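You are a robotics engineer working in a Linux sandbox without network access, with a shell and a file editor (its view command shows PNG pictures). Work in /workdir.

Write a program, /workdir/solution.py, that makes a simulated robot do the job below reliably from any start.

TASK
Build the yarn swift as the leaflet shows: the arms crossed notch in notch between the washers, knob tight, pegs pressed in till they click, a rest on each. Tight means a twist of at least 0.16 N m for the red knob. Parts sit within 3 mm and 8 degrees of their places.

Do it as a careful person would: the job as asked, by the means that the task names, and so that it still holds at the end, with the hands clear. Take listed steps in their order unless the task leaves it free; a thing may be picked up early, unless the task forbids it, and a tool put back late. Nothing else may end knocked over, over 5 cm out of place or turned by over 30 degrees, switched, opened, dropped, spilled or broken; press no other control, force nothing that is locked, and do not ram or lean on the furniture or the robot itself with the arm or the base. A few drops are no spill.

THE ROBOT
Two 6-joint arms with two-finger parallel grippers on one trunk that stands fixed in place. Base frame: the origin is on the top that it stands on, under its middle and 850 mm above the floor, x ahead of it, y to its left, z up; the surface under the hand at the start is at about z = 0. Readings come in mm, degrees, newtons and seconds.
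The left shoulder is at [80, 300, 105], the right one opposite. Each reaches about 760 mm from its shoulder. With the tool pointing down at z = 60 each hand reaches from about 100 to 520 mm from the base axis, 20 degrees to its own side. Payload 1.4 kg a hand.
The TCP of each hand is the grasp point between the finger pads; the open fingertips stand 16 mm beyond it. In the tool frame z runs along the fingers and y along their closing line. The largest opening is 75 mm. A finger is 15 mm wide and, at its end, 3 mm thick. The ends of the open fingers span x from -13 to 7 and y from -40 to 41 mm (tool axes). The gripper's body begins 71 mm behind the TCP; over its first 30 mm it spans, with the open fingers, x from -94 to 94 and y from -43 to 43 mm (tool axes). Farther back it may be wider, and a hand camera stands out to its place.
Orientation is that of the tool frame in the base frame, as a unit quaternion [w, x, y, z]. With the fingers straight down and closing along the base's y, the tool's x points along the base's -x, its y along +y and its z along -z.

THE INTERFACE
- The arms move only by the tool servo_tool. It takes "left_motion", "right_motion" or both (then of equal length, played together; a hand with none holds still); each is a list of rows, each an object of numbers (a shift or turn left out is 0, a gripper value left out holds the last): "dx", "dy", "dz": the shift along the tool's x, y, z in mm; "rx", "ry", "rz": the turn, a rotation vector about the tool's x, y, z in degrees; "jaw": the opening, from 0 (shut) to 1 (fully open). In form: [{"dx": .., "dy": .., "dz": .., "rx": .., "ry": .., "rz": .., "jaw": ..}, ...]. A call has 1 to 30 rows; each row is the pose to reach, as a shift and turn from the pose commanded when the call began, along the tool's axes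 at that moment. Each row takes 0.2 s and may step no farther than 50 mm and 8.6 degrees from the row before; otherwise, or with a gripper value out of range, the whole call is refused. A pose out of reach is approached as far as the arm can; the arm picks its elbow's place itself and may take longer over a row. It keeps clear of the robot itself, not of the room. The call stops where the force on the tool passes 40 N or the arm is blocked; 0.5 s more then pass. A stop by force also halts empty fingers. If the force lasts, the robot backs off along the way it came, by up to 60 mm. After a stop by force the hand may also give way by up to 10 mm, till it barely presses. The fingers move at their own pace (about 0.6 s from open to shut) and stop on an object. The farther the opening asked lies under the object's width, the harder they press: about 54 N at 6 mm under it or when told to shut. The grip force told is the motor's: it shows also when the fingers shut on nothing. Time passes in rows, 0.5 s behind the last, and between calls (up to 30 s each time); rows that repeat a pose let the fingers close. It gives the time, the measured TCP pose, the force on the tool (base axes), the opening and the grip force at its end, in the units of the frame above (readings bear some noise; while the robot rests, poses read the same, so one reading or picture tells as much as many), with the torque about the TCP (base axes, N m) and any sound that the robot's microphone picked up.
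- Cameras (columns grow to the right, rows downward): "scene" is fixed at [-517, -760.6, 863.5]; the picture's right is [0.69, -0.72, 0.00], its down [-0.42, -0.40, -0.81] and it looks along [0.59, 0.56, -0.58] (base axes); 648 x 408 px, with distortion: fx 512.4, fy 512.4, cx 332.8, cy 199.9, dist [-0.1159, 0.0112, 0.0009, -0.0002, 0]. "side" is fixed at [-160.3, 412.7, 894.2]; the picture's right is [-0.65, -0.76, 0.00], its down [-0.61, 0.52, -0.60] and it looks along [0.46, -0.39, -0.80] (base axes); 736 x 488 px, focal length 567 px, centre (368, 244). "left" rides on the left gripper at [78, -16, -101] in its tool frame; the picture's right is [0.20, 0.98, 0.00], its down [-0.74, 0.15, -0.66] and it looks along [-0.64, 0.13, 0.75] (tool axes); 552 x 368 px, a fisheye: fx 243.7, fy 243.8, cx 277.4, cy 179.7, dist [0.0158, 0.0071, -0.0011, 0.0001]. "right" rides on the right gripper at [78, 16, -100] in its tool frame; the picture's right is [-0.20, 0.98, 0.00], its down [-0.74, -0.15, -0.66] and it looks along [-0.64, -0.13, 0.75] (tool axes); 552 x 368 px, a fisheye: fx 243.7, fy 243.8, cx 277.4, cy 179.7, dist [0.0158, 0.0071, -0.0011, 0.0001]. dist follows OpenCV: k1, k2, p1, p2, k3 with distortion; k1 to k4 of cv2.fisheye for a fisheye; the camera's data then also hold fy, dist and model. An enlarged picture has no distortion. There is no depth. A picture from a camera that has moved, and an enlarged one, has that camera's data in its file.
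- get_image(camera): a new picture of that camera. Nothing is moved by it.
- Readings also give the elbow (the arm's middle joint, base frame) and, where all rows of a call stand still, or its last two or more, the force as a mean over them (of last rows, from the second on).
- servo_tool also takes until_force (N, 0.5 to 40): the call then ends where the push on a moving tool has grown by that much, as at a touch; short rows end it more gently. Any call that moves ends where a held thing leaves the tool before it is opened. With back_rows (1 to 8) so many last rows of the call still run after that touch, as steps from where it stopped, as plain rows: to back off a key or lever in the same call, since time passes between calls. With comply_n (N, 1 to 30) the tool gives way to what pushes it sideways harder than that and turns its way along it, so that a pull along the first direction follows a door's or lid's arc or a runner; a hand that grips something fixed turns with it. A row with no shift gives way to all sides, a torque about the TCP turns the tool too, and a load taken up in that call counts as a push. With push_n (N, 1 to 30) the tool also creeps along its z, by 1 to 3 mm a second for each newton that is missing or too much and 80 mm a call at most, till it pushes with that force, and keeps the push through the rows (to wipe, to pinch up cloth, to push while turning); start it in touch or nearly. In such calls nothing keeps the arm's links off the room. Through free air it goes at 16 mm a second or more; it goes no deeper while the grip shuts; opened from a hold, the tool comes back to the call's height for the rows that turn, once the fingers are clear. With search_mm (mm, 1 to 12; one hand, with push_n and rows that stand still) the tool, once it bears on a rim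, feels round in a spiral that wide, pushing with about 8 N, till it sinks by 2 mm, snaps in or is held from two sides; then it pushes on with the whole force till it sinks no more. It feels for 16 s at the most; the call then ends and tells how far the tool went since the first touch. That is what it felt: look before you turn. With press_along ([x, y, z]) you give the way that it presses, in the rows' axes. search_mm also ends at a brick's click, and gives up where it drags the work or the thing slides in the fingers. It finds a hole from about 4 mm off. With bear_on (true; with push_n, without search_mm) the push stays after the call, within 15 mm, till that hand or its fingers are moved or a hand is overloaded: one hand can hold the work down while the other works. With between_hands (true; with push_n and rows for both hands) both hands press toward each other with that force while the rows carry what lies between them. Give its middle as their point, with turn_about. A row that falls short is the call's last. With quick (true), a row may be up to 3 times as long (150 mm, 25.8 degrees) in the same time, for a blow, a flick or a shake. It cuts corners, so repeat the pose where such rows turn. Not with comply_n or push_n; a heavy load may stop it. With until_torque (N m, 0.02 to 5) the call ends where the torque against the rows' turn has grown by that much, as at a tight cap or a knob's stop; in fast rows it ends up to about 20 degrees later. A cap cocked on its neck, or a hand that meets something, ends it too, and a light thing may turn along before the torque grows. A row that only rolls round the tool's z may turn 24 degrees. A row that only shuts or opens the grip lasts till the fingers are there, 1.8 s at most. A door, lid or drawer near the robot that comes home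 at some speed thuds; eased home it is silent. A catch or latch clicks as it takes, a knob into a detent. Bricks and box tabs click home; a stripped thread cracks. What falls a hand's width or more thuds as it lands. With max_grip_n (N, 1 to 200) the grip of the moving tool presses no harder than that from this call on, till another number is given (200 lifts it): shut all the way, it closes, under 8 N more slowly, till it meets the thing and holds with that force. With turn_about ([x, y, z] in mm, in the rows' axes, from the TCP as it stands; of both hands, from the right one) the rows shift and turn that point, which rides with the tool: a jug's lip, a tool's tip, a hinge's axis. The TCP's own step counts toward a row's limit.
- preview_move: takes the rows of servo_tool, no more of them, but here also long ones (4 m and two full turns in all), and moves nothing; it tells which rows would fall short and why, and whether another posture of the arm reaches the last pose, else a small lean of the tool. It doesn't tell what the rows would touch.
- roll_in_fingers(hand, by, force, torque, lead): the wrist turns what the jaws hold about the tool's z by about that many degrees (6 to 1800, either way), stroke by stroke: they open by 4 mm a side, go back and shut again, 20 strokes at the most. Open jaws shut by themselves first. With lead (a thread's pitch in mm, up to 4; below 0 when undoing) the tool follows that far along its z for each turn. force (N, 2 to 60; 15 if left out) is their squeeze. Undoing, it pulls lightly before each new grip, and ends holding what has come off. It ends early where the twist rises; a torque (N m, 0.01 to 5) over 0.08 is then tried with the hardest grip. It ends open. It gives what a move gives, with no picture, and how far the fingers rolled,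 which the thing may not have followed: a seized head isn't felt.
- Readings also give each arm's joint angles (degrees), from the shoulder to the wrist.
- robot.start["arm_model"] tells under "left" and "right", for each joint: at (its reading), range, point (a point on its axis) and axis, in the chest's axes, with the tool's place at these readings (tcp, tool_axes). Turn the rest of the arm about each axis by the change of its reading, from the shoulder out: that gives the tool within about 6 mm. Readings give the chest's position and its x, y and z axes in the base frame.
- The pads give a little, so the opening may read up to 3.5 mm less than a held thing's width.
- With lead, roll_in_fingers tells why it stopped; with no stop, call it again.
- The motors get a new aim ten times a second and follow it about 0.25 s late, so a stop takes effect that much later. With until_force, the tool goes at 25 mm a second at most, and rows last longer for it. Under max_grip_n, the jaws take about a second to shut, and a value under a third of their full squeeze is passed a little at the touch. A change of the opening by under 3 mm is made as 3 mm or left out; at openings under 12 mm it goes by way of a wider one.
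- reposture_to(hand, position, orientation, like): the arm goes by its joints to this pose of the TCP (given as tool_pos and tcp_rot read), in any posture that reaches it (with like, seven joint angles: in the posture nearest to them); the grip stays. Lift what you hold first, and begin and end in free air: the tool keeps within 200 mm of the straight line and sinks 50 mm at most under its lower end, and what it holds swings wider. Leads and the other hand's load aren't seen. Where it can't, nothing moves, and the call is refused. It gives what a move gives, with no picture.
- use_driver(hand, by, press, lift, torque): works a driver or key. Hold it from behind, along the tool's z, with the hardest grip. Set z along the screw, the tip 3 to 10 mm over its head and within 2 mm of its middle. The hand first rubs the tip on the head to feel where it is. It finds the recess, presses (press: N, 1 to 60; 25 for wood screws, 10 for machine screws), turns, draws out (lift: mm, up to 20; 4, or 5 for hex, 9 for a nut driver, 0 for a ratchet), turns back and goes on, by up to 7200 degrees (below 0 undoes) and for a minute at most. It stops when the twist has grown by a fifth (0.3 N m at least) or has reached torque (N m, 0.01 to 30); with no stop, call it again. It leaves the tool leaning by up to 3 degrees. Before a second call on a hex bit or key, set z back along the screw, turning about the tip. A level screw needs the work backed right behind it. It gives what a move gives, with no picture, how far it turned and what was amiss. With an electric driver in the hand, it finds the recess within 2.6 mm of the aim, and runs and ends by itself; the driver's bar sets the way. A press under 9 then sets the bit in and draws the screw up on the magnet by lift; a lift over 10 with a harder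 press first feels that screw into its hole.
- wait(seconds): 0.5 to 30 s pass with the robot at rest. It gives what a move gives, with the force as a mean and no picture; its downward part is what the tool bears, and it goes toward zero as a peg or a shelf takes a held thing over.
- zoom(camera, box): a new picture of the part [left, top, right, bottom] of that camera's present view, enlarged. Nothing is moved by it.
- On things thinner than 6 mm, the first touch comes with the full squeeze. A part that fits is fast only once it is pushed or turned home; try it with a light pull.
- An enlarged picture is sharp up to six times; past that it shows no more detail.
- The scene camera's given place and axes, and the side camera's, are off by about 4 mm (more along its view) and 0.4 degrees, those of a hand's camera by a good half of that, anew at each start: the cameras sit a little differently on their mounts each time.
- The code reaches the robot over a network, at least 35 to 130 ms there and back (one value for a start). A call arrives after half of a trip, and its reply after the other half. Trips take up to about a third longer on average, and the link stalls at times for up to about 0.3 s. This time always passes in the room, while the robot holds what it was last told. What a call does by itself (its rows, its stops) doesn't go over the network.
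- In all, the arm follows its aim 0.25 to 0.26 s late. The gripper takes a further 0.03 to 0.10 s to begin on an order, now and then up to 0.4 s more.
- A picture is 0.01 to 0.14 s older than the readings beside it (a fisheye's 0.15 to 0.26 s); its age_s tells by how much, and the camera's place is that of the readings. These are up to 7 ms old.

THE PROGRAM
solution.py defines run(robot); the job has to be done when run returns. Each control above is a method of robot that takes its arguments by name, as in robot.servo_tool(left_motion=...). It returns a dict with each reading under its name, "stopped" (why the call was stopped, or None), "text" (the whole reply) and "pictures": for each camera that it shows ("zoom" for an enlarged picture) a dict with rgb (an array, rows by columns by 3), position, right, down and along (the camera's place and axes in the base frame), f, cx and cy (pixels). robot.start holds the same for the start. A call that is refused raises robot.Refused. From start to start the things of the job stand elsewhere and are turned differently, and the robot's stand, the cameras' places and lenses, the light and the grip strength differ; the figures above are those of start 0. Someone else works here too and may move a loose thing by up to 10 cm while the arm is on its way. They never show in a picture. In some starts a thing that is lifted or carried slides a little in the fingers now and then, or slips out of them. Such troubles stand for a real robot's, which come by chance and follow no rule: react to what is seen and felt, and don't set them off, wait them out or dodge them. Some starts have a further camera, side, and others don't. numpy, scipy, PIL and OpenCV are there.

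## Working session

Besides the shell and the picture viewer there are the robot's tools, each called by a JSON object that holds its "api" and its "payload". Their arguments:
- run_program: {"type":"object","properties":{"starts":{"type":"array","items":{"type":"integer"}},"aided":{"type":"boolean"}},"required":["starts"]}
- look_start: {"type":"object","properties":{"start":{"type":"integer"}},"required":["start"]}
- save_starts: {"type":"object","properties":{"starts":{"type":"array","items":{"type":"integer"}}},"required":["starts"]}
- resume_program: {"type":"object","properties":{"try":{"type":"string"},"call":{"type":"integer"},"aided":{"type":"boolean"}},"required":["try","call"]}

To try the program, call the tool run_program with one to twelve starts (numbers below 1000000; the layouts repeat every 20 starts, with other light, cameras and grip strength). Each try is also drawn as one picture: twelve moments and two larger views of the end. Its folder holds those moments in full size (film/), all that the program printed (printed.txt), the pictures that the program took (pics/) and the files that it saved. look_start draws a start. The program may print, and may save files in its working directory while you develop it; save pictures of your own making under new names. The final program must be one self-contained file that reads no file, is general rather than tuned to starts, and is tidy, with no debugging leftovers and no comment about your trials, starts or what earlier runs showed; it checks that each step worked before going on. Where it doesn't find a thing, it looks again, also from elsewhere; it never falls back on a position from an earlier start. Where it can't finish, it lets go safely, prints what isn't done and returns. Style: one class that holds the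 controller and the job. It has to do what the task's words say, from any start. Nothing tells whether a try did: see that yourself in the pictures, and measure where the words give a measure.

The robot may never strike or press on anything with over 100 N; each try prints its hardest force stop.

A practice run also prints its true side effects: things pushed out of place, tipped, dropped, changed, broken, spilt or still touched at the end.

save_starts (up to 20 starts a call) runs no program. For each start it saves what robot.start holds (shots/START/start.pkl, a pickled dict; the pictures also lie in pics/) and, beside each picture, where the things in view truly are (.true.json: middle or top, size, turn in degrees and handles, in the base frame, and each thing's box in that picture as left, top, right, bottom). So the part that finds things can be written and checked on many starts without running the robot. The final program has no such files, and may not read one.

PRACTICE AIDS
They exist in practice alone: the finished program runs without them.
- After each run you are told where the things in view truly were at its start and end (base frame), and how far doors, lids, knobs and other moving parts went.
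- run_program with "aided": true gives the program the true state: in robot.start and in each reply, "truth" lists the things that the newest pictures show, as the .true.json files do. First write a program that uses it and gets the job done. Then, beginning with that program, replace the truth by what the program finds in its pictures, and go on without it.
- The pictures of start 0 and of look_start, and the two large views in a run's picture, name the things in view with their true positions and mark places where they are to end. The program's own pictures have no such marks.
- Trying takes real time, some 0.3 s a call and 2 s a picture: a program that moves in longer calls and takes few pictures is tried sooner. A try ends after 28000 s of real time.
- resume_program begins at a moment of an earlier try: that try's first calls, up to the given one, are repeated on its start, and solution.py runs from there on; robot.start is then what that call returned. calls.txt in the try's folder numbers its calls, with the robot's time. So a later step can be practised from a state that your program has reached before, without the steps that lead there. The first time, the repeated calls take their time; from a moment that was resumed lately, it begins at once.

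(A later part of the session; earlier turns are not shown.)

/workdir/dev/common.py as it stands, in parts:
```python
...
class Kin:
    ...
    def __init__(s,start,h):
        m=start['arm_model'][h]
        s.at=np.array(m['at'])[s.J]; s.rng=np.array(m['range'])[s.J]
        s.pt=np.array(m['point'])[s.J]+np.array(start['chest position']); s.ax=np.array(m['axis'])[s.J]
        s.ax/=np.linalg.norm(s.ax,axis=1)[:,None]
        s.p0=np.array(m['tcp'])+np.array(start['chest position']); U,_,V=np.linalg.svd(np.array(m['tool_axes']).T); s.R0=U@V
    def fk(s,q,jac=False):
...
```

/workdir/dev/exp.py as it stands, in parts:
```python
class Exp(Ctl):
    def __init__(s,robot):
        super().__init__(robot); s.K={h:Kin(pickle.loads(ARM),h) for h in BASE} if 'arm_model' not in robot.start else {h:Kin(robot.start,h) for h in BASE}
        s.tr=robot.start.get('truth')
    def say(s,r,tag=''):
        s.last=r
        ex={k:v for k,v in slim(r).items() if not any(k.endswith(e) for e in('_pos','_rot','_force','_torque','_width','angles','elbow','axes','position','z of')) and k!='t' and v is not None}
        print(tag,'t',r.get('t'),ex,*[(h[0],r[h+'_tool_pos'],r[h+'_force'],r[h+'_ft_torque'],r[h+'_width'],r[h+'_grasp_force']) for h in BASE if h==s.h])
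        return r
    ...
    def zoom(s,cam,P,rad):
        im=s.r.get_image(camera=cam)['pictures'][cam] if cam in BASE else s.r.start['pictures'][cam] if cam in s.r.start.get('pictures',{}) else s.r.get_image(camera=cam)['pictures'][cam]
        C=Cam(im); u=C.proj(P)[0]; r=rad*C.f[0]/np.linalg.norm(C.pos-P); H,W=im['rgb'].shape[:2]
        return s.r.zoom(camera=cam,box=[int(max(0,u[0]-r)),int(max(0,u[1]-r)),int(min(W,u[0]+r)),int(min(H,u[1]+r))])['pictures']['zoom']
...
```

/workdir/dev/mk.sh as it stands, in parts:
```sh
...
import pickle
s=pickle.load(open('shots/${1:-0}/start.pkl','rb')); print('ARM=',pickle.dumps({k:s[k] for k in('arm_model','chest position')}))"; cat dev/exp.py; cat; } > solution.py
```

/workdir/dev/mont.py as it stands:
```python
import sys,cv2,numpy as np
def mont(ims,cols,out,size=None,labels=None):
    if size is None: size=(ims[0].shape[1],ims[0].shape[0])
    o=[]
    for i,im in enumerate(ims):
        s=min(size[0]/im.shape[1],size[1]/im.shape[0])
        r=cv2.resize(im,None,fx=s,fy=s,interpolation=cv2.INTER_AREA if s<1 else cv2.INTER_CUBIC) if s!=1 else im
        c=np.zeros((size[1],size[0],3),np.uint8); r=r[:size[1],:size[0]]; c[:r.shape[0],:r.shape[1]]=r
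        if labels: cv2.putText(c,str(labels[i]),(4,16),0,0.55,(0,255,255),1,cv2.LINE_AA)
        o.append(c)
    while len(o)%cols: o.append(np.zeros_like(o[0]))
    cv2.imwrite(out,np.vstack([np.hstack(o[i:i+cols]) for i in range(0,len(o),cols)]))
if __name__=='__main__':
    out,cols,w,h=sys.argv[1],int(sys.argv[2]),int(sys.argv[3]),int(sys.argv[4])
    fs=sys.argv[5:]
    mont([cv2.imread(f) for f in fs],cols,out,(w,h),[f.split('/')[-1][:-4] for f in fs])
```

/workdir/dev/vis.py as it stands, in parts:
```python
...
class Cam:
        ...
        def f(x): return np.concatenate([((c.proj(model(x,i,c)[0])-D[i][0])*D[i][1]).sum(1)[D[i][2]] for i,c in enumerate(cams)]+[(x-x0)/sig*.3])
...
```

View /tmp/v/a.png

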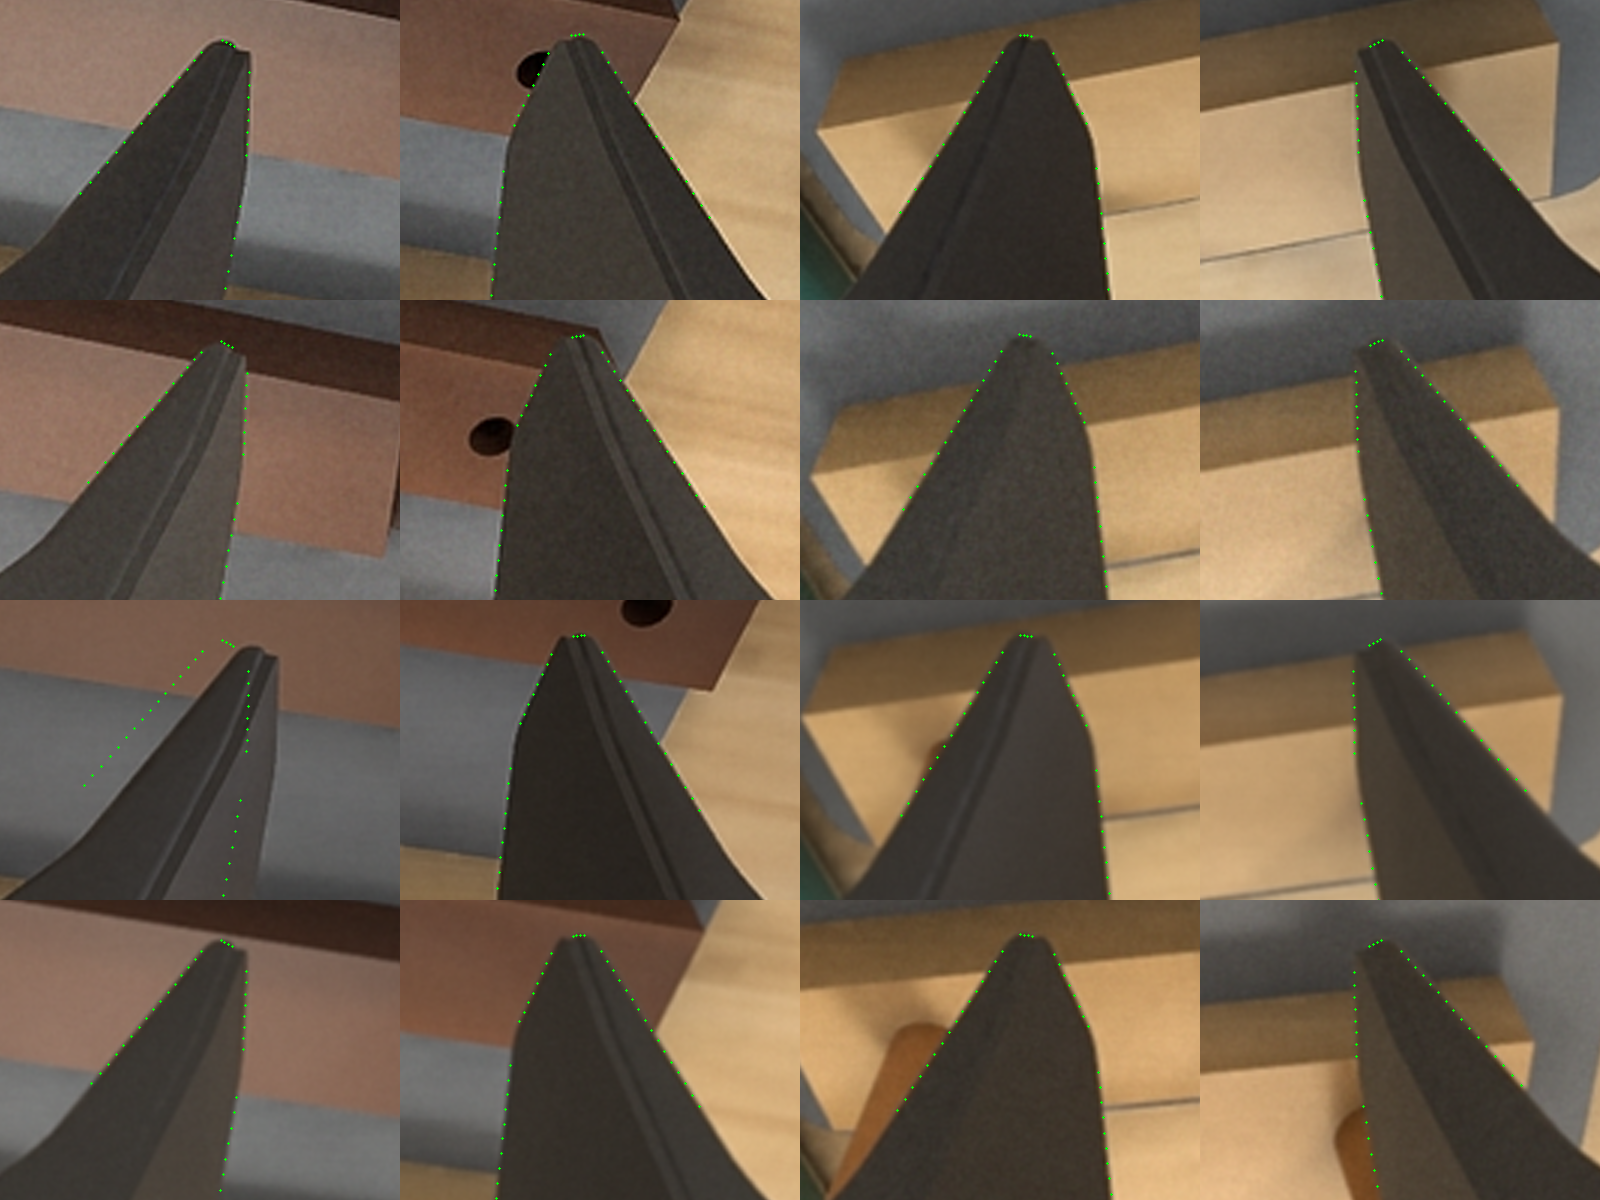

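```bash
cd /workdir
cat > src/core.py <<'EOF'
"""Builds the yarn swift: washer, crossed arms, washer, knob, four pegs, four rests.

Lengths are in mm and angles in degrees; poses are 4x4 matrices. The parts are
found by colour in the hand cameras and measured by fitting their edges. The same
fits tell how far the joints lie from their readings.
"""
from itertools import product
from types import SimpleNamespace as Bag

import cv2
import numpy as np
from scipy.linalg import block_diag
from scipy.spatial.transform import Rotation

inv, norm = np.linalg.inv, np.linalg.norm


def frame(at=(0, 0, 0), turn=(0, 0, 0)):
    """The pose with this position and rotation vector."""
    pose = np.eye(4)
    pose[:3, :3] = cv2.Rodrigues(np.radians(np.array(turn, float)))[0]
    pose[:3, 3] = at
    return pose


def turn_of(pose):
    return Rotation.from_matrix(pose[:3, :3]).as_rotvec(degrees=True)


def carried(pose, points):
    """Points as placed by one pose, or by each of a stack of poses."""
    return np.asarray(points) @ np.swapaxes(pose[..., :3, :3], -1, -2) + (
        pose[:3, 3] if pose.ndim == 2 else pose[:, None, :3, 3])


def nudged(pose, shift=(0, 0, 0), turn=(0, 0, 0), about=None):
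    """The pose turned about a point (its own origin by default), then shifted."""
    about = pose[:3, 3] if about is None else np.asarray(about, float)
    return frame(about + shift, turn) @ frame(-about) @ pose


def pointing(at, yaw, lean):
    """A tool pose with the fingers down, leaning towards the heading yaw."""
    return frame(at, (0, 0, yaw)) @ frame(turn=(0, 180 - lean, 0))


def heading(vector):
    return np.degrees(np.arctan2(vector[1], vector[0]))


def wrapped(angle, period=360):
    return (angle + period / 2) % period - period / 2


def slant(pose):
    return np.degrees(np.arccos(np.clip(pose[2, 2], -1, 1)))


def segment(a, b, gap=1.5):
    """Edge samples along a line, each a point and its tangent."""
    a, b = np.array(a, float), np.array(b, float)
    count = max(2, round(norm(b - a) / gap))
    along = (np.arange(count)[:, None] + .5) / count
    return np.hstack([a + (b - a) * along, np.tile((b - a) / norm(b - a), (count, 1))])


def circle(radius, z, x=0):
    angle = np.linspace(0, 2 * np.pi, int(np.clip(5 * radius, 24, 160)), endpoint=False)
    cos, sin, flat = np.cos(angle), np.sin(angle), 0 * angle
    return np.c_[x + radius * cos, radius * sin, flat + z, -sin, cos, flat]


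def turned_shape(profile, bore=0):
    """A round part, given by (radius, height) corners from its foot up."""
    radii, heights = np.array(profile, float).T
    rims = profile + [(bore, 0), (bore, heights[-1])] * bool(bore)

    def inside(p):
        return np.hypot(p[..., 0], p[..., 1]) < np.interp(p[..., 2], heights, radii) - .25

    wide = radii.max()
    return Bag(edges=np.vstack([circle(r, z) for r, z in rims]), profile=profile, inside=inside,
               low=np.array([-wide, -wide, 0]), high=np.array([wide, wide, heights[-1]]))


def arm_shape(notch_up):
    """A swift arm along x, with its notch, its bore and its two peg holes."""
    side = [(-130, 0), (130, 0), (130, 18), (15.4, 18), (15.4, 8.85), (-15.4, 8.85), (-15.4, 18), (-130, 18)]
    holes = [(5.5, 0, 0), (5.5, 8.85, 0)] + [(4.2, z, x) for z in (0, 18) for x in (-112, 112)]
    edges = [circle(*hole) for hole in holes]
    for (x0, z0), (x1, z1) in zip(side, side[1:] + side[:1]):
        edges += [segment((x0, y, z0), (x1, y, z1), 2.5) for y in (-15, 15)]
        edges += [segment((x0, -15, z0), (x0, 15, z0), 2)]
    edges = np.vstack(edges)
    if not notch_up:
        edges = edges * [1, 1, -1, 1, 1, -1] + [0, 0, 18, 0, 0, 0]

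    def inside(p):
        return (np.abs(p[..., 0]) > 15.6) | ((p[..., 2] if notch_up else 18 - p[..., 2]) < 8.6)

    return Bag(edges=edges, profile=[], inside=inside, low=np.array([-130, -15, 0]), high=np.array([130, 15, 18]))


def finger_shape(opening):
    """Both fingers in the tool frame: the outline of their tips, and the space that they hide."""
    outline = [((6.7, 2.8, 13.5), (6.55, 6.4, -6)), ((6.6, 2.1, 15.1), (6.25, .9, 15)),
               ((4.9, -.1, 14.85), (-3.4, -.1, 14.8)), ((-5.8, -.1, 13.3), (-17.6, -.1, 0))]
    edges = [segment(*[(x, side * (opening / 2 + y), z) for x, y, z in ends], gap=1)
             for ends in outline for side in (-1, 1)]

    def inside(p):
        back, out = 16 - p[..., 2], np.abs(p[..., 1]) - opening / 2
        thick = 3.5 + .19 * back + .25 * np.maximum(back - 35, 0)
        return (back > 85) | ((out > -.8) & (out < thick) & (p[..., 0] > -6.5 - .9 * back))

    return Bag(edges=np.vstack(edges), profile=[], inside=inside,
               low=np.array([-80, -opening / 2 - 35, -110]), high=np.array([8, opening / 2 + 35, 16.5]))


SHAPES = {
    'base': turned_shape([(70, 0), (70, 9), (67, 9), (67, 15), (20, 15), (18, 50), (5, 50), (5, 87), (4, 87),
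                          (4, 100), (3, 101)]),
    'washer': turned_shape([(16, 0), (16, 9)], bore=5.45),
    'dark arm': arm_shape(notch_up=True),
    'pale arm': arm_shape(notch_up=False),
    'knob': turned_shape([(10, 0), (10, 5), (14.6, 6), (14.6, 19.5), (11, 23)]),
    'peg': turned_shape([(3, 0), (3.9, 1.5), (3.9, 11), (6.95, 11), (6.95, 92), (3.5, 99)]),
    'rest': turned_shape([(19, 0), (19, 9), (11.5, 16)], bore=7.6),
}
EOF
cat > src/see.py <<'EOF'
class SwiftBuilder:
    JOINTS = [0, 1, 3, 4, 5, 6]

    def __init__(self, robot):
        self.robot = robot
        self.now = robot.start
        self.left, self.right = self.new_hand('left'), self.new_hand('right')
        self.parts = []

    def new_hand(self, side):
        model, chest = self.now['arm_model'][side], np.array(self.now['chest position'])
        zero, limits, points, axes = (np.array(model[key], float)[self.JOINTS]
                                      for key in ('at', 'range', 'point', 'axis'))
        tool = frame(model['tcp'] + chest, Rotation.from_matrix(np.array(model['tool_axes']).T).as_rotvec(degrees=True))
        hand = Bag(side=side, zero=zero, limits=limits, points=points + chest, axes=axes / norm(axes, axis=1)[:, None],
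                   tool=tool, bias=np.zeros(6), doubt=np.diag([1., 2, 2, 2.5, 2.5, 2]) ** 2, seen_at=zero, held=None)
        hand.foot = hand.points[0] * [1, 1, 0]
        hand.aim = self.read_pose(hand)
        hand.told_mount = inv(hand.aim) @ self.camera_pose(self.now['pictures'][side])
        hand.mount = hand.told_mount
        return hand

    # Kinematics

    def read(self, hand, name):
        return np.array(self.now[f'{hand.side}_{name}'], float)

    def read_pose(self, hand):
        turn = Rotation.from_quat(np.roll(self.read(hand, 'tcp_rot'), -1)).as_rotvec(degrees=True)
        return frame(self.read(hand, 'tool_pos'), turn)

    @staticmethod
    def forward(hand, joints):
        """The tool's pose at these joint angles, and its shift and turn per degree of each joint."""
        link, points, axes = np.eye(4), [], []
        for point, axis, angle in zip(hand.points, hand.axes, joints - hand.zero):
            points.append(carried(link, point))
            axes.append(link[:3, :3] @ axis)
            link = link @ frame(point, axis * angle) @ frame(-point)
        tool = link @ hand.tool
        return tool, np.hstack([np.radians(np.cross(axes, tool[:3, 3] - points)), axes]).T

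    def solve(self, hand, pose, joints=None):
        """The joint angles that come nearest to a pose."""
        joints = hand.zero if joints is None else joints
        weight = np.array([1, 1, 1, 3.5, 3.5, 3.5]) ** 2
        for _ in range(40):
            tool, rates = self.forward(hand, joints)
            miss = np.r_[pose[:3, 3] - tool[:3, 3], turn_of(pose @ inv(tool))]
            if np.abs(miss).max() < .002:
                break
            step = np.linalg.solve(rates.T * weight @ rates + .01 * np.eye(6), rates.T * weight @ miss)
            joints = joints + step * min(1, 25 / np.abs(step).max())
        return joints

    # Pictures

    @staticmethod
    def camera_pose(picture):
        axes = np.array([picture['right'], picture['down'], picture['along']], float).T
        return frame(picture['position'], Rotation.from_matrix(axes).as_rotvec(degrees=True))

    def view_of(self, hand, picture):
        joints = self.solve(hand, self.camera_pose(picture) @ inv(hand.told_mount))
        drift = .15 + .006 * norm(joints - hand.seen_at)
        hand.doubt, hand.seen_at = hand.doubt + drift ** 2 * np.eye(6), joints
        return Bag(hand=hand, joints=joints, image=cv2.GaussianBlur(picture['rgb'].astype(np.float32), (0, 0), .7),
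                   focal=np.array([picture['f'], picture.get('fy', picture['f'])]),
                   centre=np.array([picture['cx'], picture['cy']]),
                   fisheye=picture['dist'] if picture.get('model') == 'fisheye' else None,
                   fingers=Bag(shape=finger_shape(float(self.read(hand, 'width'))), pose=np.eye(4), hand=hand))

    def parent_in_camera(self, view, part=None):
        """Takes points of the frame that a part's pose is given in (room or tool) to the camera's frame."""
        if part is not None and part.hand is view.hand:
            return inv(view.hand.mount)
        return inv(self.forward(view.hand, view.joints + view.hand.bias)[0] @ view.hand.mount)

    @staticmethod
    def project(view, points):
        across, depth = points[..., :2], points[..., 2:]
        if view.fisheye is None:
            return across / np.maximum(depth, 1) * view.focal + view.centre
        off = norm(across, axis=-1, keepdims=True) + 1e-9
        angle = np.arctan2(off, depth)
        return across / off * angle * np.polyval([*view.fisheye[::-1], 1], angle ** 2) * view.focal + view.centre

    @staticmethod
    def colours(image, pixels):
        pixels = pixels.astype(np.float32)
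        return cv2.remap(image, pixels[..., 0], pixels[..., 1], cv2.INTER_LINEAR, borderMode=cv2.BORDER_REPLICATE)

    def contrast(self, image, pixels, step):
        """The relative change of colour from one side of these pixels to the other."""
        a, b = self.colours(image, pixels + step), self.colours(image, pixels - step)
        return norm(a - b, axis=-1) / (100 + (a + b).mean(axis=(-1, -2), keepdims=True)[..., 0] / 2)

    def in_picture(self, view, points, margin=4):
        pixels = self.project(view, points)
        return ((pixels > margin).all(-1) & (pixels < np.array(view.image.shape[1::-1]) - 1 - margin).all(-1)
                & (points[..., 2] > .4 * norm(points, axis=-1)))

    def hidden(self, view, points, parts):
        """Which points of the camera's frame lie behind one of these parts."""
        covered = np.zeros(len(points), bool)
        for part in parts:
            back = inv(self.parent_in_camera(view, part) @ part.pose)
            eye, rays = back[:3, 3], points @ back[:3, :3].T + 1e-9
            walls = (np.array([part.shape.low + .2, part.shape.high - .2])[:, None] - eye) / rays
            enter, leave = walls.min(0).max(1).clip(0), walls.max(0).min(1).clip(None, 1)
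            hit = np.flatnonzero((enter < leave) & ~covered)
            depths = np.linspace(enter[hit], leave[hit], 40)
            covered[hit] = part.shape.inside(eye + depths[..., None] * rays[hit]).any(0)
        return covered

    def outline(self, view, part, others=()):
        """The edge samples of a part that should be in sight, in its own frame."""
        placed = self.parent_in_camera(view, part) @ part.pose
        eye, edges = inv(placed)[:3, 3], [part.shape.edges]
        for (r0, z0), (r1, z1) in zip(part.shape.profile, part.shape.profile[1:]):
            if z1 - z0 > 2:
                graze = (r0 + (r1 - r0) * (eye[2] - z0) / (z1 - z0)) / np.hypot(*eye[:2])
                for side in (-1, 1) * (abs(graze) < 1):
                    angle = np.arctan2(eye[1], eye[0]) + side * np.arccos(graze)
                    ends = [(r * np.cos(angle), r * np.sin(angle), z) for r, z in ((r0, z0), (r1, z1))]
                    edges.append(segment(*ends))
        edges = np.vstack(edges)
        edges = edges[self.in_picture(view, carried(placed, edges[:, :3]))]
        if part is view.fingers:
            return edges
        blockers = [view.fingers, part] + [other for other in others if other is not part]
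        return edges[~self.hidden(view, carried(placed, edges[:, :3]), blockers)]

    def traced(self, view, placed, edges):
        """Edge samples as pixels, with their normals in the picture."""
        pixels = self.project(view, carried(placed, edges[:, :3]))
        along = self.project(view, carried(placed, edges[:, :3] + .2 * edges[:, 3:])) - pixels
        return pixels, along[..., ::-1] * [1, -1] / (norm(along, axis=-1, keepdims=True) + 1e-9)

    def edge_scores(self, view, placements, edges, blur):
        """How well the edge samples lie on edges of the picture under each placement."""
        edges = edges[::len(edges) // 150 + 1]
        pixels, normals = self.traced(view, placements, edges)
        image = cv2.GaussianBlur(view.image, (0, 0), blur / 2)
        return np.tanh(self.contrast(image, pixels, normals * blur) / .2).mean(-1)

    def nearest_edges(self, view, pixels, normals, span):
        """How far along its normal each sample finds an edge, and how clear that edge is."""
        offsets = np.arange(-span - 1, span + 1.01, .5)
        change = self.contrast(view.image, pixels[:, None] + normals[:, None] * offsets[:, None], normals[:, None])
        before, peak, after = change[:, :-2], change[:, 1:-1], change[:, 2:]
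        clear = np.where((peak > before) & (peak >= after), np.tanh(np.maximum(peak - .02, 0) / .08), 0)
        best = np.arange(len(pixels)), (clear * np.exp(-(offsets[1:-1] / span) ** 2)).argmax(1)
        bend = np.minimum(before[best] - 2 * peak[best] + after[best], -1e-9)
        return offsets[1:-1][best[1]] + np.clip(.25 * (before[best] - after[best]) / bend, -.5, .5), clear[best]

    def fit(self, view, parts, others=(), spans=(3, 2, 1.5, 1, .7, .7)):
        """Fits the joints' bias and the parts' poses to the picture; each part's play bounds its move.

        Sets part.match, the share of its outline that was found, and part.seen, that outline's size.
        """
        hand, starts, bias = view.hand, [part.pose for part in parts], view.hand.bias
        prior = block_diag(inv(hand.doubt), *[np.diag(np.array(part.play, float) ** -2) for part in parts])
        change = np.zeros(len(prior))
        for number, span in enumerate(spans):
            if number % 3 == 0:
                outlines = [self.outline(view, part, [*parts, *others]) for part in parts]
            tool, rates = self.forward(hand, view.joints + hand.bias)
            rows, misses, weights, scales = [np.zeros((0, len(prior)))], [[]], [[]], [[]]
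            for index, (part, edges) in enumerate(zip(parts, outlines)):
                part.seen, part.match = len(edges), 0
                if not len(edges):
                    continue
                parent, points = self.parent_in_camera(view, part), carried(part.pose, edges[:, :3])
                pixels, normals = self.traced(view, parent @ part.pose, edges)
                pull = np.stack([((self.project(view, carried(parent, points + .1 * axis)) - pixels) * normals).sum(1)
                                 for axis in np.eye(3)], 1) / .1
                per_mm = np.median(norm(pull, axis=1))
                miss, clear = self.nearest_edges(view, pixels, normals, max(1.5, span * per_mm))
                part.match = np.mean((clear > .2) & (np.abs(miss) < .7 + .15 * per_mm))
                row = np.zeros((len(edges), len(prior)))
                row[:, 6 * index + 6:6 * index + 12] = np.c_[pull, np.radians(np.cross(points - part.pose[:3, 3], pull))]
                if part.hand is not hand:
                    row[:, :6] = -np.c_[pull, np.radians(np.cross(points - tool[:3, 3], pull))] @ rates
                rows.append(row)
                misses.append(miss)
                weights.append(clear / (.6 + .25 * per_mm) ** 2)
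                scales.append(np.full(len(edges), max(.4, span * per_mm / 3)))
            rows, misses, weights, scales = (np.concatenate(x) for x in (rows, misses, weights, scales))
            step = np.zeros(len(prior))
            for _ in range(6):
                trust = weights / (1 + ((misses - rows @ step) / scales) ** 2)
                knowledge = prior + rows.T * trust @ rows
                step = np.linalg.solve(knowledge, rows.T * trust @ misses - prior @ change)
            change += step
            hand.bias = bias + change[:6]
            for part, start, move in zip(parts, starts, change[6:].reshape(-1, 6)):
                part.pose = nudged(start, move[:3], move[3:])
        hand.doubt = inv(knowledge)[:6, :6]
EOF
cat > dev/off.py <<'EOF'
# offline harness
import sys,pickle,os,json
os.chdir('/workdir'); sys.path.insert(0,'dev')
from mont import mont
exec(open('src/core.py').read()); exec(''.join(open(f'src/{n}.py').read()+'\n' for n in ('see','find','move','job') if os.path.exists(f'src/{n}.py')))
np.set_printoptions(precision=2,suppress=True,linewidth=170)
NAMES={'swift base':'base','nylon washer':'washer','dark swift arm':'dark arm','pale swift arm':'pale arm','red knob':'knob','swift peg':'peg','yarn rest':'rest'}
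def builder(st):
    return SwiftBuilder(Bag(start=pickle.load(open(f'shots/{st}/start.pkl','rb'))))
def true_parts(T,play=(.4,.4,.3,.2,.2,.4)):
    return [Bag(name=NAMES[o['name']],shape=SHAPES[NAMES[o['name']]],pose=frame([*o['centre'][:2],o['foot_top_z'][0]],(0,0,o['yaw'])),hand=None,play=play) for o in T if o['name'] in NAMES]
def overlay(b,view,parts,sc=2,others=()):
    im=cv2.resize(np.clip(view.image[...,::-1],0,255).astype(np.uint8),None,fx=sc,fy=sc,interpolation=cv2.INTER_CUBIC)
    for p in parts:
        e=b.outline(view,p,[*parts,*others])
        if not len(e): continue
        u,n=b.traced(view,b.parent_in_camera(view,p)@p.pose,e); m,c=b.nearest_edges(view,u,n,2)
        for (x,y),mm,cc in zip((u+.5)*sc-.5,m,c): cv2.circle(im,(int(round(x)),int(round(y))),1 if sc>1.5 else 0,(0,255,0) if abs(mm)<1 and cc>.2 else (0,0,255),-1)
    return im
EOF
cat > /tmp/v/t1.py <<'EOF'
exec(open('/workdir/dev/off.py').read())
import time
OUT=[];ims=[]
for st in range(10):
    b=builder(st); d=pickle.load(open(f'runs/021_start{st}/log.pkl','rb'))
    for e in d['L']:
        h=getattr(b,e['h']); b.now=e['read']; t0=time.time()
        if 'zoom' in e:
            v=b.view_of(h,e['zoom']); f=v.fingers; f.play=(3,3,3,.01,.01,.01)
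            P=np.array([frame(s)@inv(h.mount) for s in product(np.arange(-4,4.1,.8),np.arange(-4,4.1,.8),np.arange(-8,8.1,2))])
            f.pose=h.mount@P[b.edge_scores(v,P,f.shape.edges,2.5).argmax()]
            b.fit(v,[f],spans=(1,1,.6,.6)); h.mount=inv(f.pose)@h.mount; print(st,e['h'],'fingers',f.pose[:3,3],round(f.match,2))
        v=b.view_of(h,e['pic']); h.doubt=np.eye(6)*9.
        parts=[p for p in true_parts(e['truth'])]
        O=[(p,b.outline(v,p,parts)) for p in parts]; O=[(p,o) for p,o in O if len(o)>15 and norm(carried(b.parent_in_camera(v),p.pose[:3,3]))<400]
        parts=[p for p,o in O]
        E=np.vstack([np.c_[carried(p.pose,o[:,:3]),o[:,3:]@p.pose[:3,:3].T] for p,o in O])
        P=np.array([frame(turn=s)@b.parent_in_camera(v) for s in product(np.arange(-7,7.1,.5),np.arange(-7,7.1,.5),np.arange(-4,4.1,2))])
        best=P[b.edge_scores(v,P,E,2).argmax()]
        h.bias=b.solve(h,inv(best)@inv(h.mount),v.joints)-v.joints
        b.fit(v,parts,spans=(5,4,3,3,2,2,1.5,1,.7))
        T0=b.forward(h,v.joints)[0]; T1=b.forward(h,v.joints+h.bias)[0]
        print('  ',e['tag'].ljust(2),'bias',h.bias,'tw',T1[:3,3]-T0[:3,3],turn_of(T1@inv(T0)),'match',np.mean([p.match for p in parts]).round(2),round(time.time()-t0,1))
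        OUT.append(dict(st=st,h=e['h'],tag=e['tag'],q=v.joints,bias=h.bias.copy(),cov=h.doubt.copy(),mount=h.mount,match=np.mean([p.match for p in parts]),poses=[(p.name,p.pose) for p in parts]))
        if st==3: ims.append(overlay(b,v,parts)[:520])
pickle.dump(OUT,open('/tmp/v/truefit.pkl','wb'))
mont([ims[i] for i in (0,2,4,6,9,11)],2,'/tmp/v/a.png',(900,424))
EOF
python3 /tmp/v/t1.py | cut -c1-130 | head -75
```

```text
0 left fingers [ 2.22  0.92 -3.98] 1.0Traceback (most recent call last):
  File "/tmp/v/t1.py", line 15, in <module>
    O=[(p,b.outline(v,p,parts)) for p in parts]; O=[(p,o) for p,o in O if len(o)>15 and norm(carried(b.parent_in_camera(v),p.pose[:3,3]))<400]
          ~~~~~~~~~^^^^^^^^^^^
  File "<string>", line 123, in outline
TypeError: can't multiply sequence by non-int of type 'numpy.bool'
```

```bash
cd /workdir; sed -i 's/for side in (-1, 1) \* (abs(graze) < 1):/for side in (-1, 1) if abs(graze) < 1 else ():/' src/see.py; export OMP_NUM_THREADS=1; python3 /tmp/v/t1.py > /tmp/v/t1.txt; cut -c1-130 /tmp/v/t1.txt| head -72
```

```text
0 left fingers [ 2.22  0.92 -3.98] 1.0
   A  bias [ 0.01 -0.9   0.49 -0.67 -0.04  0.52] tw [ 0.15 -0.54  0.17] [-0.05 -1.07  0.5 ] match 0.84 0.9
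   B  bias [ 0.69 -0.75  0.9  -0.84  0.57  1.47] tw [-1.85 -1.13 -1.26] [-0.1  -0.89  0.78] match 0.83 0.9
   S  bias [ 0.65  0.24 -0.02 -0.06  0.87  1.16] tw [-1.55 -1.78 -1.25] [ 0.4  -0.27  0.73] match 0.78 0.8
   S2 bias [ 0.94  0.47 -0.5   0.17  1.36  1.51] tw [-2.39 -2.33 -1.07] [ 0.95 -0.34  0.87] match 0.79 0.8
   W  bias [ 0.38 -0.81  0.36 -0.36  0.5   0.94] tw [-0.39 -0.12  0.68] [ 0.26 -0.58  0.62] match 0.87 0.9
   D  bias [-0.03 -1.11  0.97 -1.21  0.54  1.21] tw [-0.01  1.66  0.91] [ 0.37 -0.9   1.18] match 0.85 0.9
0 right fingers [-0.13 -1.12 -1.93] 1.0
   A  bias [-0.83 -2.49  0.93 -1.21 -0.87  0.13] tw [-0.79  0.09  2.62] [ 0.87 -2.77 -0.92] match 0.82 1.0
   B  bias [ 1.61 -1.75  1.09 -1.74  0.19  2.56] tw [-4.5   6.26  0.88] [ 1.62 -1.74 -0.95] match 0.79 1.0
   S  bias [ 1.72 -0.92  0.69 -1.47  1.41  2.62] tw [-4.66  7.6   1.94] [ 0.64 -1.95 -1.03] match 0.66 0.8
   S2 bias [ 2.24 -2.02  1.11 -1.46  1.21  2.74] tw [-6.59  5.05  3.58] [ 1.77 -1.6  -0.75] match 0.68 0.9
   P  bias [ 0.24 -2.59  1.6  -1.35 -0.    0.89] tw [-2.61  1.61  3.45] [ 0.43 -2.33 -0.6 ] match 0.81 0.9
   R  bias [-0.01 -2.7   1.01 -0.5  -0.06  0.98] tw [-1.35  0.8   3.17] [ 0.54 -2.18 -0.9 ] match 0.84 0.9
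1 left fingers [2.51 1.08 2.13] 0.96
   A  bias [ 0.35  1.65 -0.92  1.07  1.48  2.04] tw [ 0.54  1.64 -0.37] [1.5  1.78 1.68] match 0.85 0.9
   B  bias [-1.28  0.92 -0.33  1.66  2.16  0.77] tw [ 4.11 10.8  -0.4 ] [3.13 0.   1.99] match 0.79 0.9
   S  bias [-1.26  1.41 -0.94  2.76  1.63  0.61] tw [ 5.2  12.77 -4.67] [3.4  0.81 2.32] match 0.76 0.9
   S2 bias [-0.61  1.53 -1.1   2.84  2.07  1.3 ] tw [ 3.36 11.38 -6.9 ] [3.87 0.88 2.42] match 0.79 0.9
   W  bias [-0.1   2.55 -0.87  0.97  1.32  1.89] tw [-2.44  3.55 -3.85] [1.2  3.08 2.12] match 0.88 0.9
   D  bias [-0.35  2.2  -1.93  2.2   1.34  1.98] tw [-1.38  5.71 -2.73] [1.57 3.12 2.21] match 0.87 0.9
1 right fingers [-1.16 -0.16 -0.2 ] 0.98
   A  bias [ 0.15  0.15 -0.45  0.16 -0.19  0.35] tw [1.03 1.31 1.32] [ 0.2  -0.13 -0.2 ] match 0.81 1.0
   B  bias [-0.14  0.02 -0.2   0.42  0.17  0.25] tw [-0.15 -1.31  0.98] [-0.3   0.05 -0.39] match 0.79 1.0
   S  bias [-0.21  0.89 -0.87  0.89  0.35  0.21] tw [ 1.57 -1.39 -1.23] [-0.91  0.32 -0.44] match 0.63 0.9
   S2 bias [-0.02 -0.37  0.22  0.47  0.32 -0.  ] tw [-1.21 -3.07  0.08] [-0.44 -0.04 -0.12] match 0.7 0.9
   P  bias [ 0.09 -0.21 -0.04  0.42 -0.23  0.19] tw [-1.9   1.12  0.76] [ 0.27  0.19 -0.01] match 0.84 0.9
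   R  bias [-0.36  0.33 -0.21  0.46 -0.32  0.14] tw [-1.12 -0.2  -0.22] [ 0.32  0.6  -0.38] match 0.8 0.9
2 left fingers [-2.08  0.23  4.45] 0.99
   A  bias [ 0.17  0.14  0.08 -0.22  0.21 -1.32] tw [ 0.8   1.09 -0.82] [ 0.22 -0.01 -1.48] match 0.83 0.9
   B  bias [-0.49 -0.08  0.42 -0.06  0.69 -1.69] tw [ 2.83  4.49 -1.25] [ 0.64 -0.3  -1.21] match 0.81 0.9
   S  bias [-0.49  0.31  0.09  0.58  0.55 -1.77] tw [ 3.3   5.57 -2.54] [ 1.41 -0.3  -1.01] match 0.79 0.8
   S2 bias [ 0.07  0.43  0.19  0.13  1.04 -1.3 ] tw [ 2.52  2.03 -4.17] [ 1.12 -0.88 -0.93] match 0.77 0.8
   W  bias [-0.02  0.55  0.2  -0.17  0.23 -1.3 ] tw [ 0.36  1.3  -2.52] [ 0.47  0.2  -1.17] match 0.88 0.9
   D  bias [-0.25  0.51 -0.3   0.23  0.23 -1.18] tw [ 1.55  1.93 -1.25] [ 0.28 -0.07 -0.82] match 0.87 0.8
2 right fingers [ 0.97  1.69 -3.68] 0.98
   A  bias [ 0.65 -0.46  0.01 -0.23  0.56 -1.28] tw [ 0.43 -0.58  1.09] [-0.57 -0.68  1.91] match 0.78 1.0
   B  bias [ 0.52 -0.5  -0.18 -0.15  0.7  -1.11] tw [ 1.19 -0.1   2.25] [ 0.12 -1.08  1.64] match 0.73 1.0
   S  bias [ 0.37  0.69 -1.09  0.28  0.99 -1.12] tw [3.11 1.52 0.46] [-0.58 -0.91  1.41] match 0.69 0.9
   S2 bias [ 0.27 -0.72  0.08 -0.03  0.55 -1.57] tw [ 0.59 -1.92  2.51] [-0.13 -1.25  1.56] match 0.61 0.9
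   P  bias [ 0.88 -1.12  0.64 -0.3   0.94 -1.02] tw [-2.13  0.23  1.53] [-1.17 -0.82  1.54] match 0.79 0.9
   R  bias [ 1.16 -0.87  0.34  0.11  1.07 -0.59] tw [-1.67  0.2   0.77] [-1.18 -0.47  1.34] match 0.8 0.9
3 left fingers [-1.38  2.06  2.17] 0.99
   A  bias [ 0.07  1.23 -0.88  1.02  0.04 -1.37] tw [0.12 0.97 0.56] [ 0.06  1.36 -1.44] match 0.81 0.9
   B  bias [-1.08  0.88 -0.7   1.45  0.54 -2.22] tw [3.44 7.01 0.67] [ 1.49  0.8  -1.15] match 0.74 0.9
   S  bias [-0.96  1.63 -1.78  2.8   0.32 -2.11] tw [ 4.43  8.08 -1.99] [ 2.68  0.82 -0.96] match 0.7 0.8
   S2 bias [-0.33  1.39 -1.55  2.37  0.98 -1.35] tw [ 3.32  5.39 -3.15] [ 2.25  0.03 -0.61] match 0.71 0.8
   W  bias [ 0.2   1.77 -0.83  0.73  0.36 -1.06] tw [ 0.56  0.86 -1.54] [ 0.64  1.34 -1.14] match 0.86 0.8
   D  bias [-0.21  1.34 -1.3   1.13  0.31 -0.95] tw [ 2.15  1.89 -0.98] [ 0.42  0.76 -0.65] match 0.85 0.9
3 right fingers [ 3.86  0.27 -2.01] 0.97
   A  bias [ 0.88 -1.43  0.91 -1.05  0.33 -1.21] tw [-0.3   0.82 -0.13] [-0.35 -1.58  2.08] match 0.85 1.0
   B  bias [ 0.6  -0.91  0.45 -0.66  0.42 -1.3 ] tw [0.11 0.22 1.04] [ 0.53 -1.08  1.89] match 0.77 1.0
   S  bias [ 0.34  0.23 -0.29 -0.29  0.6  -1.5 ] tw [ 2.21  1.35 -0.33] [-0.18 -0.78  1.79] match 0.67 0.8
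   S2 bias [ 0.85 -1.06  0.8  -0.62  0.91 -1.37] tw [-0.8  -1.06  0.66] [-0.14 -1.59  1.82] match 0.78 0.9
   P  bias [ 0.83 -1.46  1.19 -0.96  0.56 -1.41] tw [-1.66  0.87  0.59] [-0.92 -1.26  1.98] match 0.83 0.9
   R  bias [ 0.88 -1.09  0.73 -0.13  0.67 -0.99] tw [-2.3   0.07 -0.38] [-0.94 -0.54  1.57] match 0.85 1.0
4 left fingers [ 3.14  3.55 -2.42] 0.99
   A  bias [ 0.71  2.19 -1.74  1.84  1.28  0.2 ] tw [0.68 1.39 1.67] [ 1.29  2.3  -0.53] match 0.82 0.9
   B  bias [-0.84  1.83 -1.2   2.04  1.99 -1.03] tw [ 5.27  8.53 -0.29] [ 3.28  0.51 -0.24] match 0.76 0.9
   S  bias [-0.92  2.02 -2.02  3.47  1.37 -1.21] tw [ 5.1  10.68 -3.27] [3.79 0.72 0.17] match 0.7 0.9
   S2 bias [-0.33  2.02 -2.28  3.83  1.92 -0.78] tw [ 3.33  9.43 -4.7 ] [3.92 0.35 0.16] match 0.64 0.8
   W  bias [ 0.46  3.08 -1.57  1.55  1.44  0.12] tw [-0.78  2.79 -2.2 ] [ 1.63  2.98 -0.12] match 0.84 0.9
   D  bias [ 0.26  2.5  -2.6   2.74  1.67  0.43] tw [ 0.18  3.53 -1.58] [1.9  2.65 0.19] match 0.84 0.9
4 right fingers [ 2.8   1.04 -3.75] 0.98
   A  bias [-1.25 -1.29  0.59 -1.25 -1.92  0.22] tw [1.94 1.9  0.69] [ 1.92 -1.94 -1.42] match 0.71 1.0
   B  bias [ 0.74 -2.08  1.61 -1.6  -1.41  2.45] tw [-7.16  5.13  0.19] [ 2.43 -0.37 -1.71] match 0.66 1.0
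   S  bias [ 0.47 -1.16  2.06 -2.06 -1.05  2.74] tw [-5.88  5.42 -2.27] [ 1.67  0.3  -2.17] match 0.57 0.8
   S2 bias [ 0.98 -2.48  1.51 -1.03 -1.14  2.  ] tw [-9.45  2.59  3.03] [ 2.64  0.17 -0.5 ] match 0.56 0.8
   P  bias [-0.47 -2.74  1.69 -1.51 -1.58  0.87] tw [-2.35  3.14  3.58] [ 1.87 -2.5  -0.75] match 0.69 0.9
   R  bias [-1.1  -2.55  1.03 -0.43 -1.87  0.52] tw [-1.87  2.07  2.68] [ 2.03 -1.86 -0.91] match 0.79 1.0
5 left fingers [-0.85 -1.69  2.54] 0.99
   A  bias [ 0.43  2.63 -1.27  1.9  -0.   -2.57] tw [-0.68  0.66 -1.12] [-0.02  3.24 -3.  ] match 0.84 0.9
```

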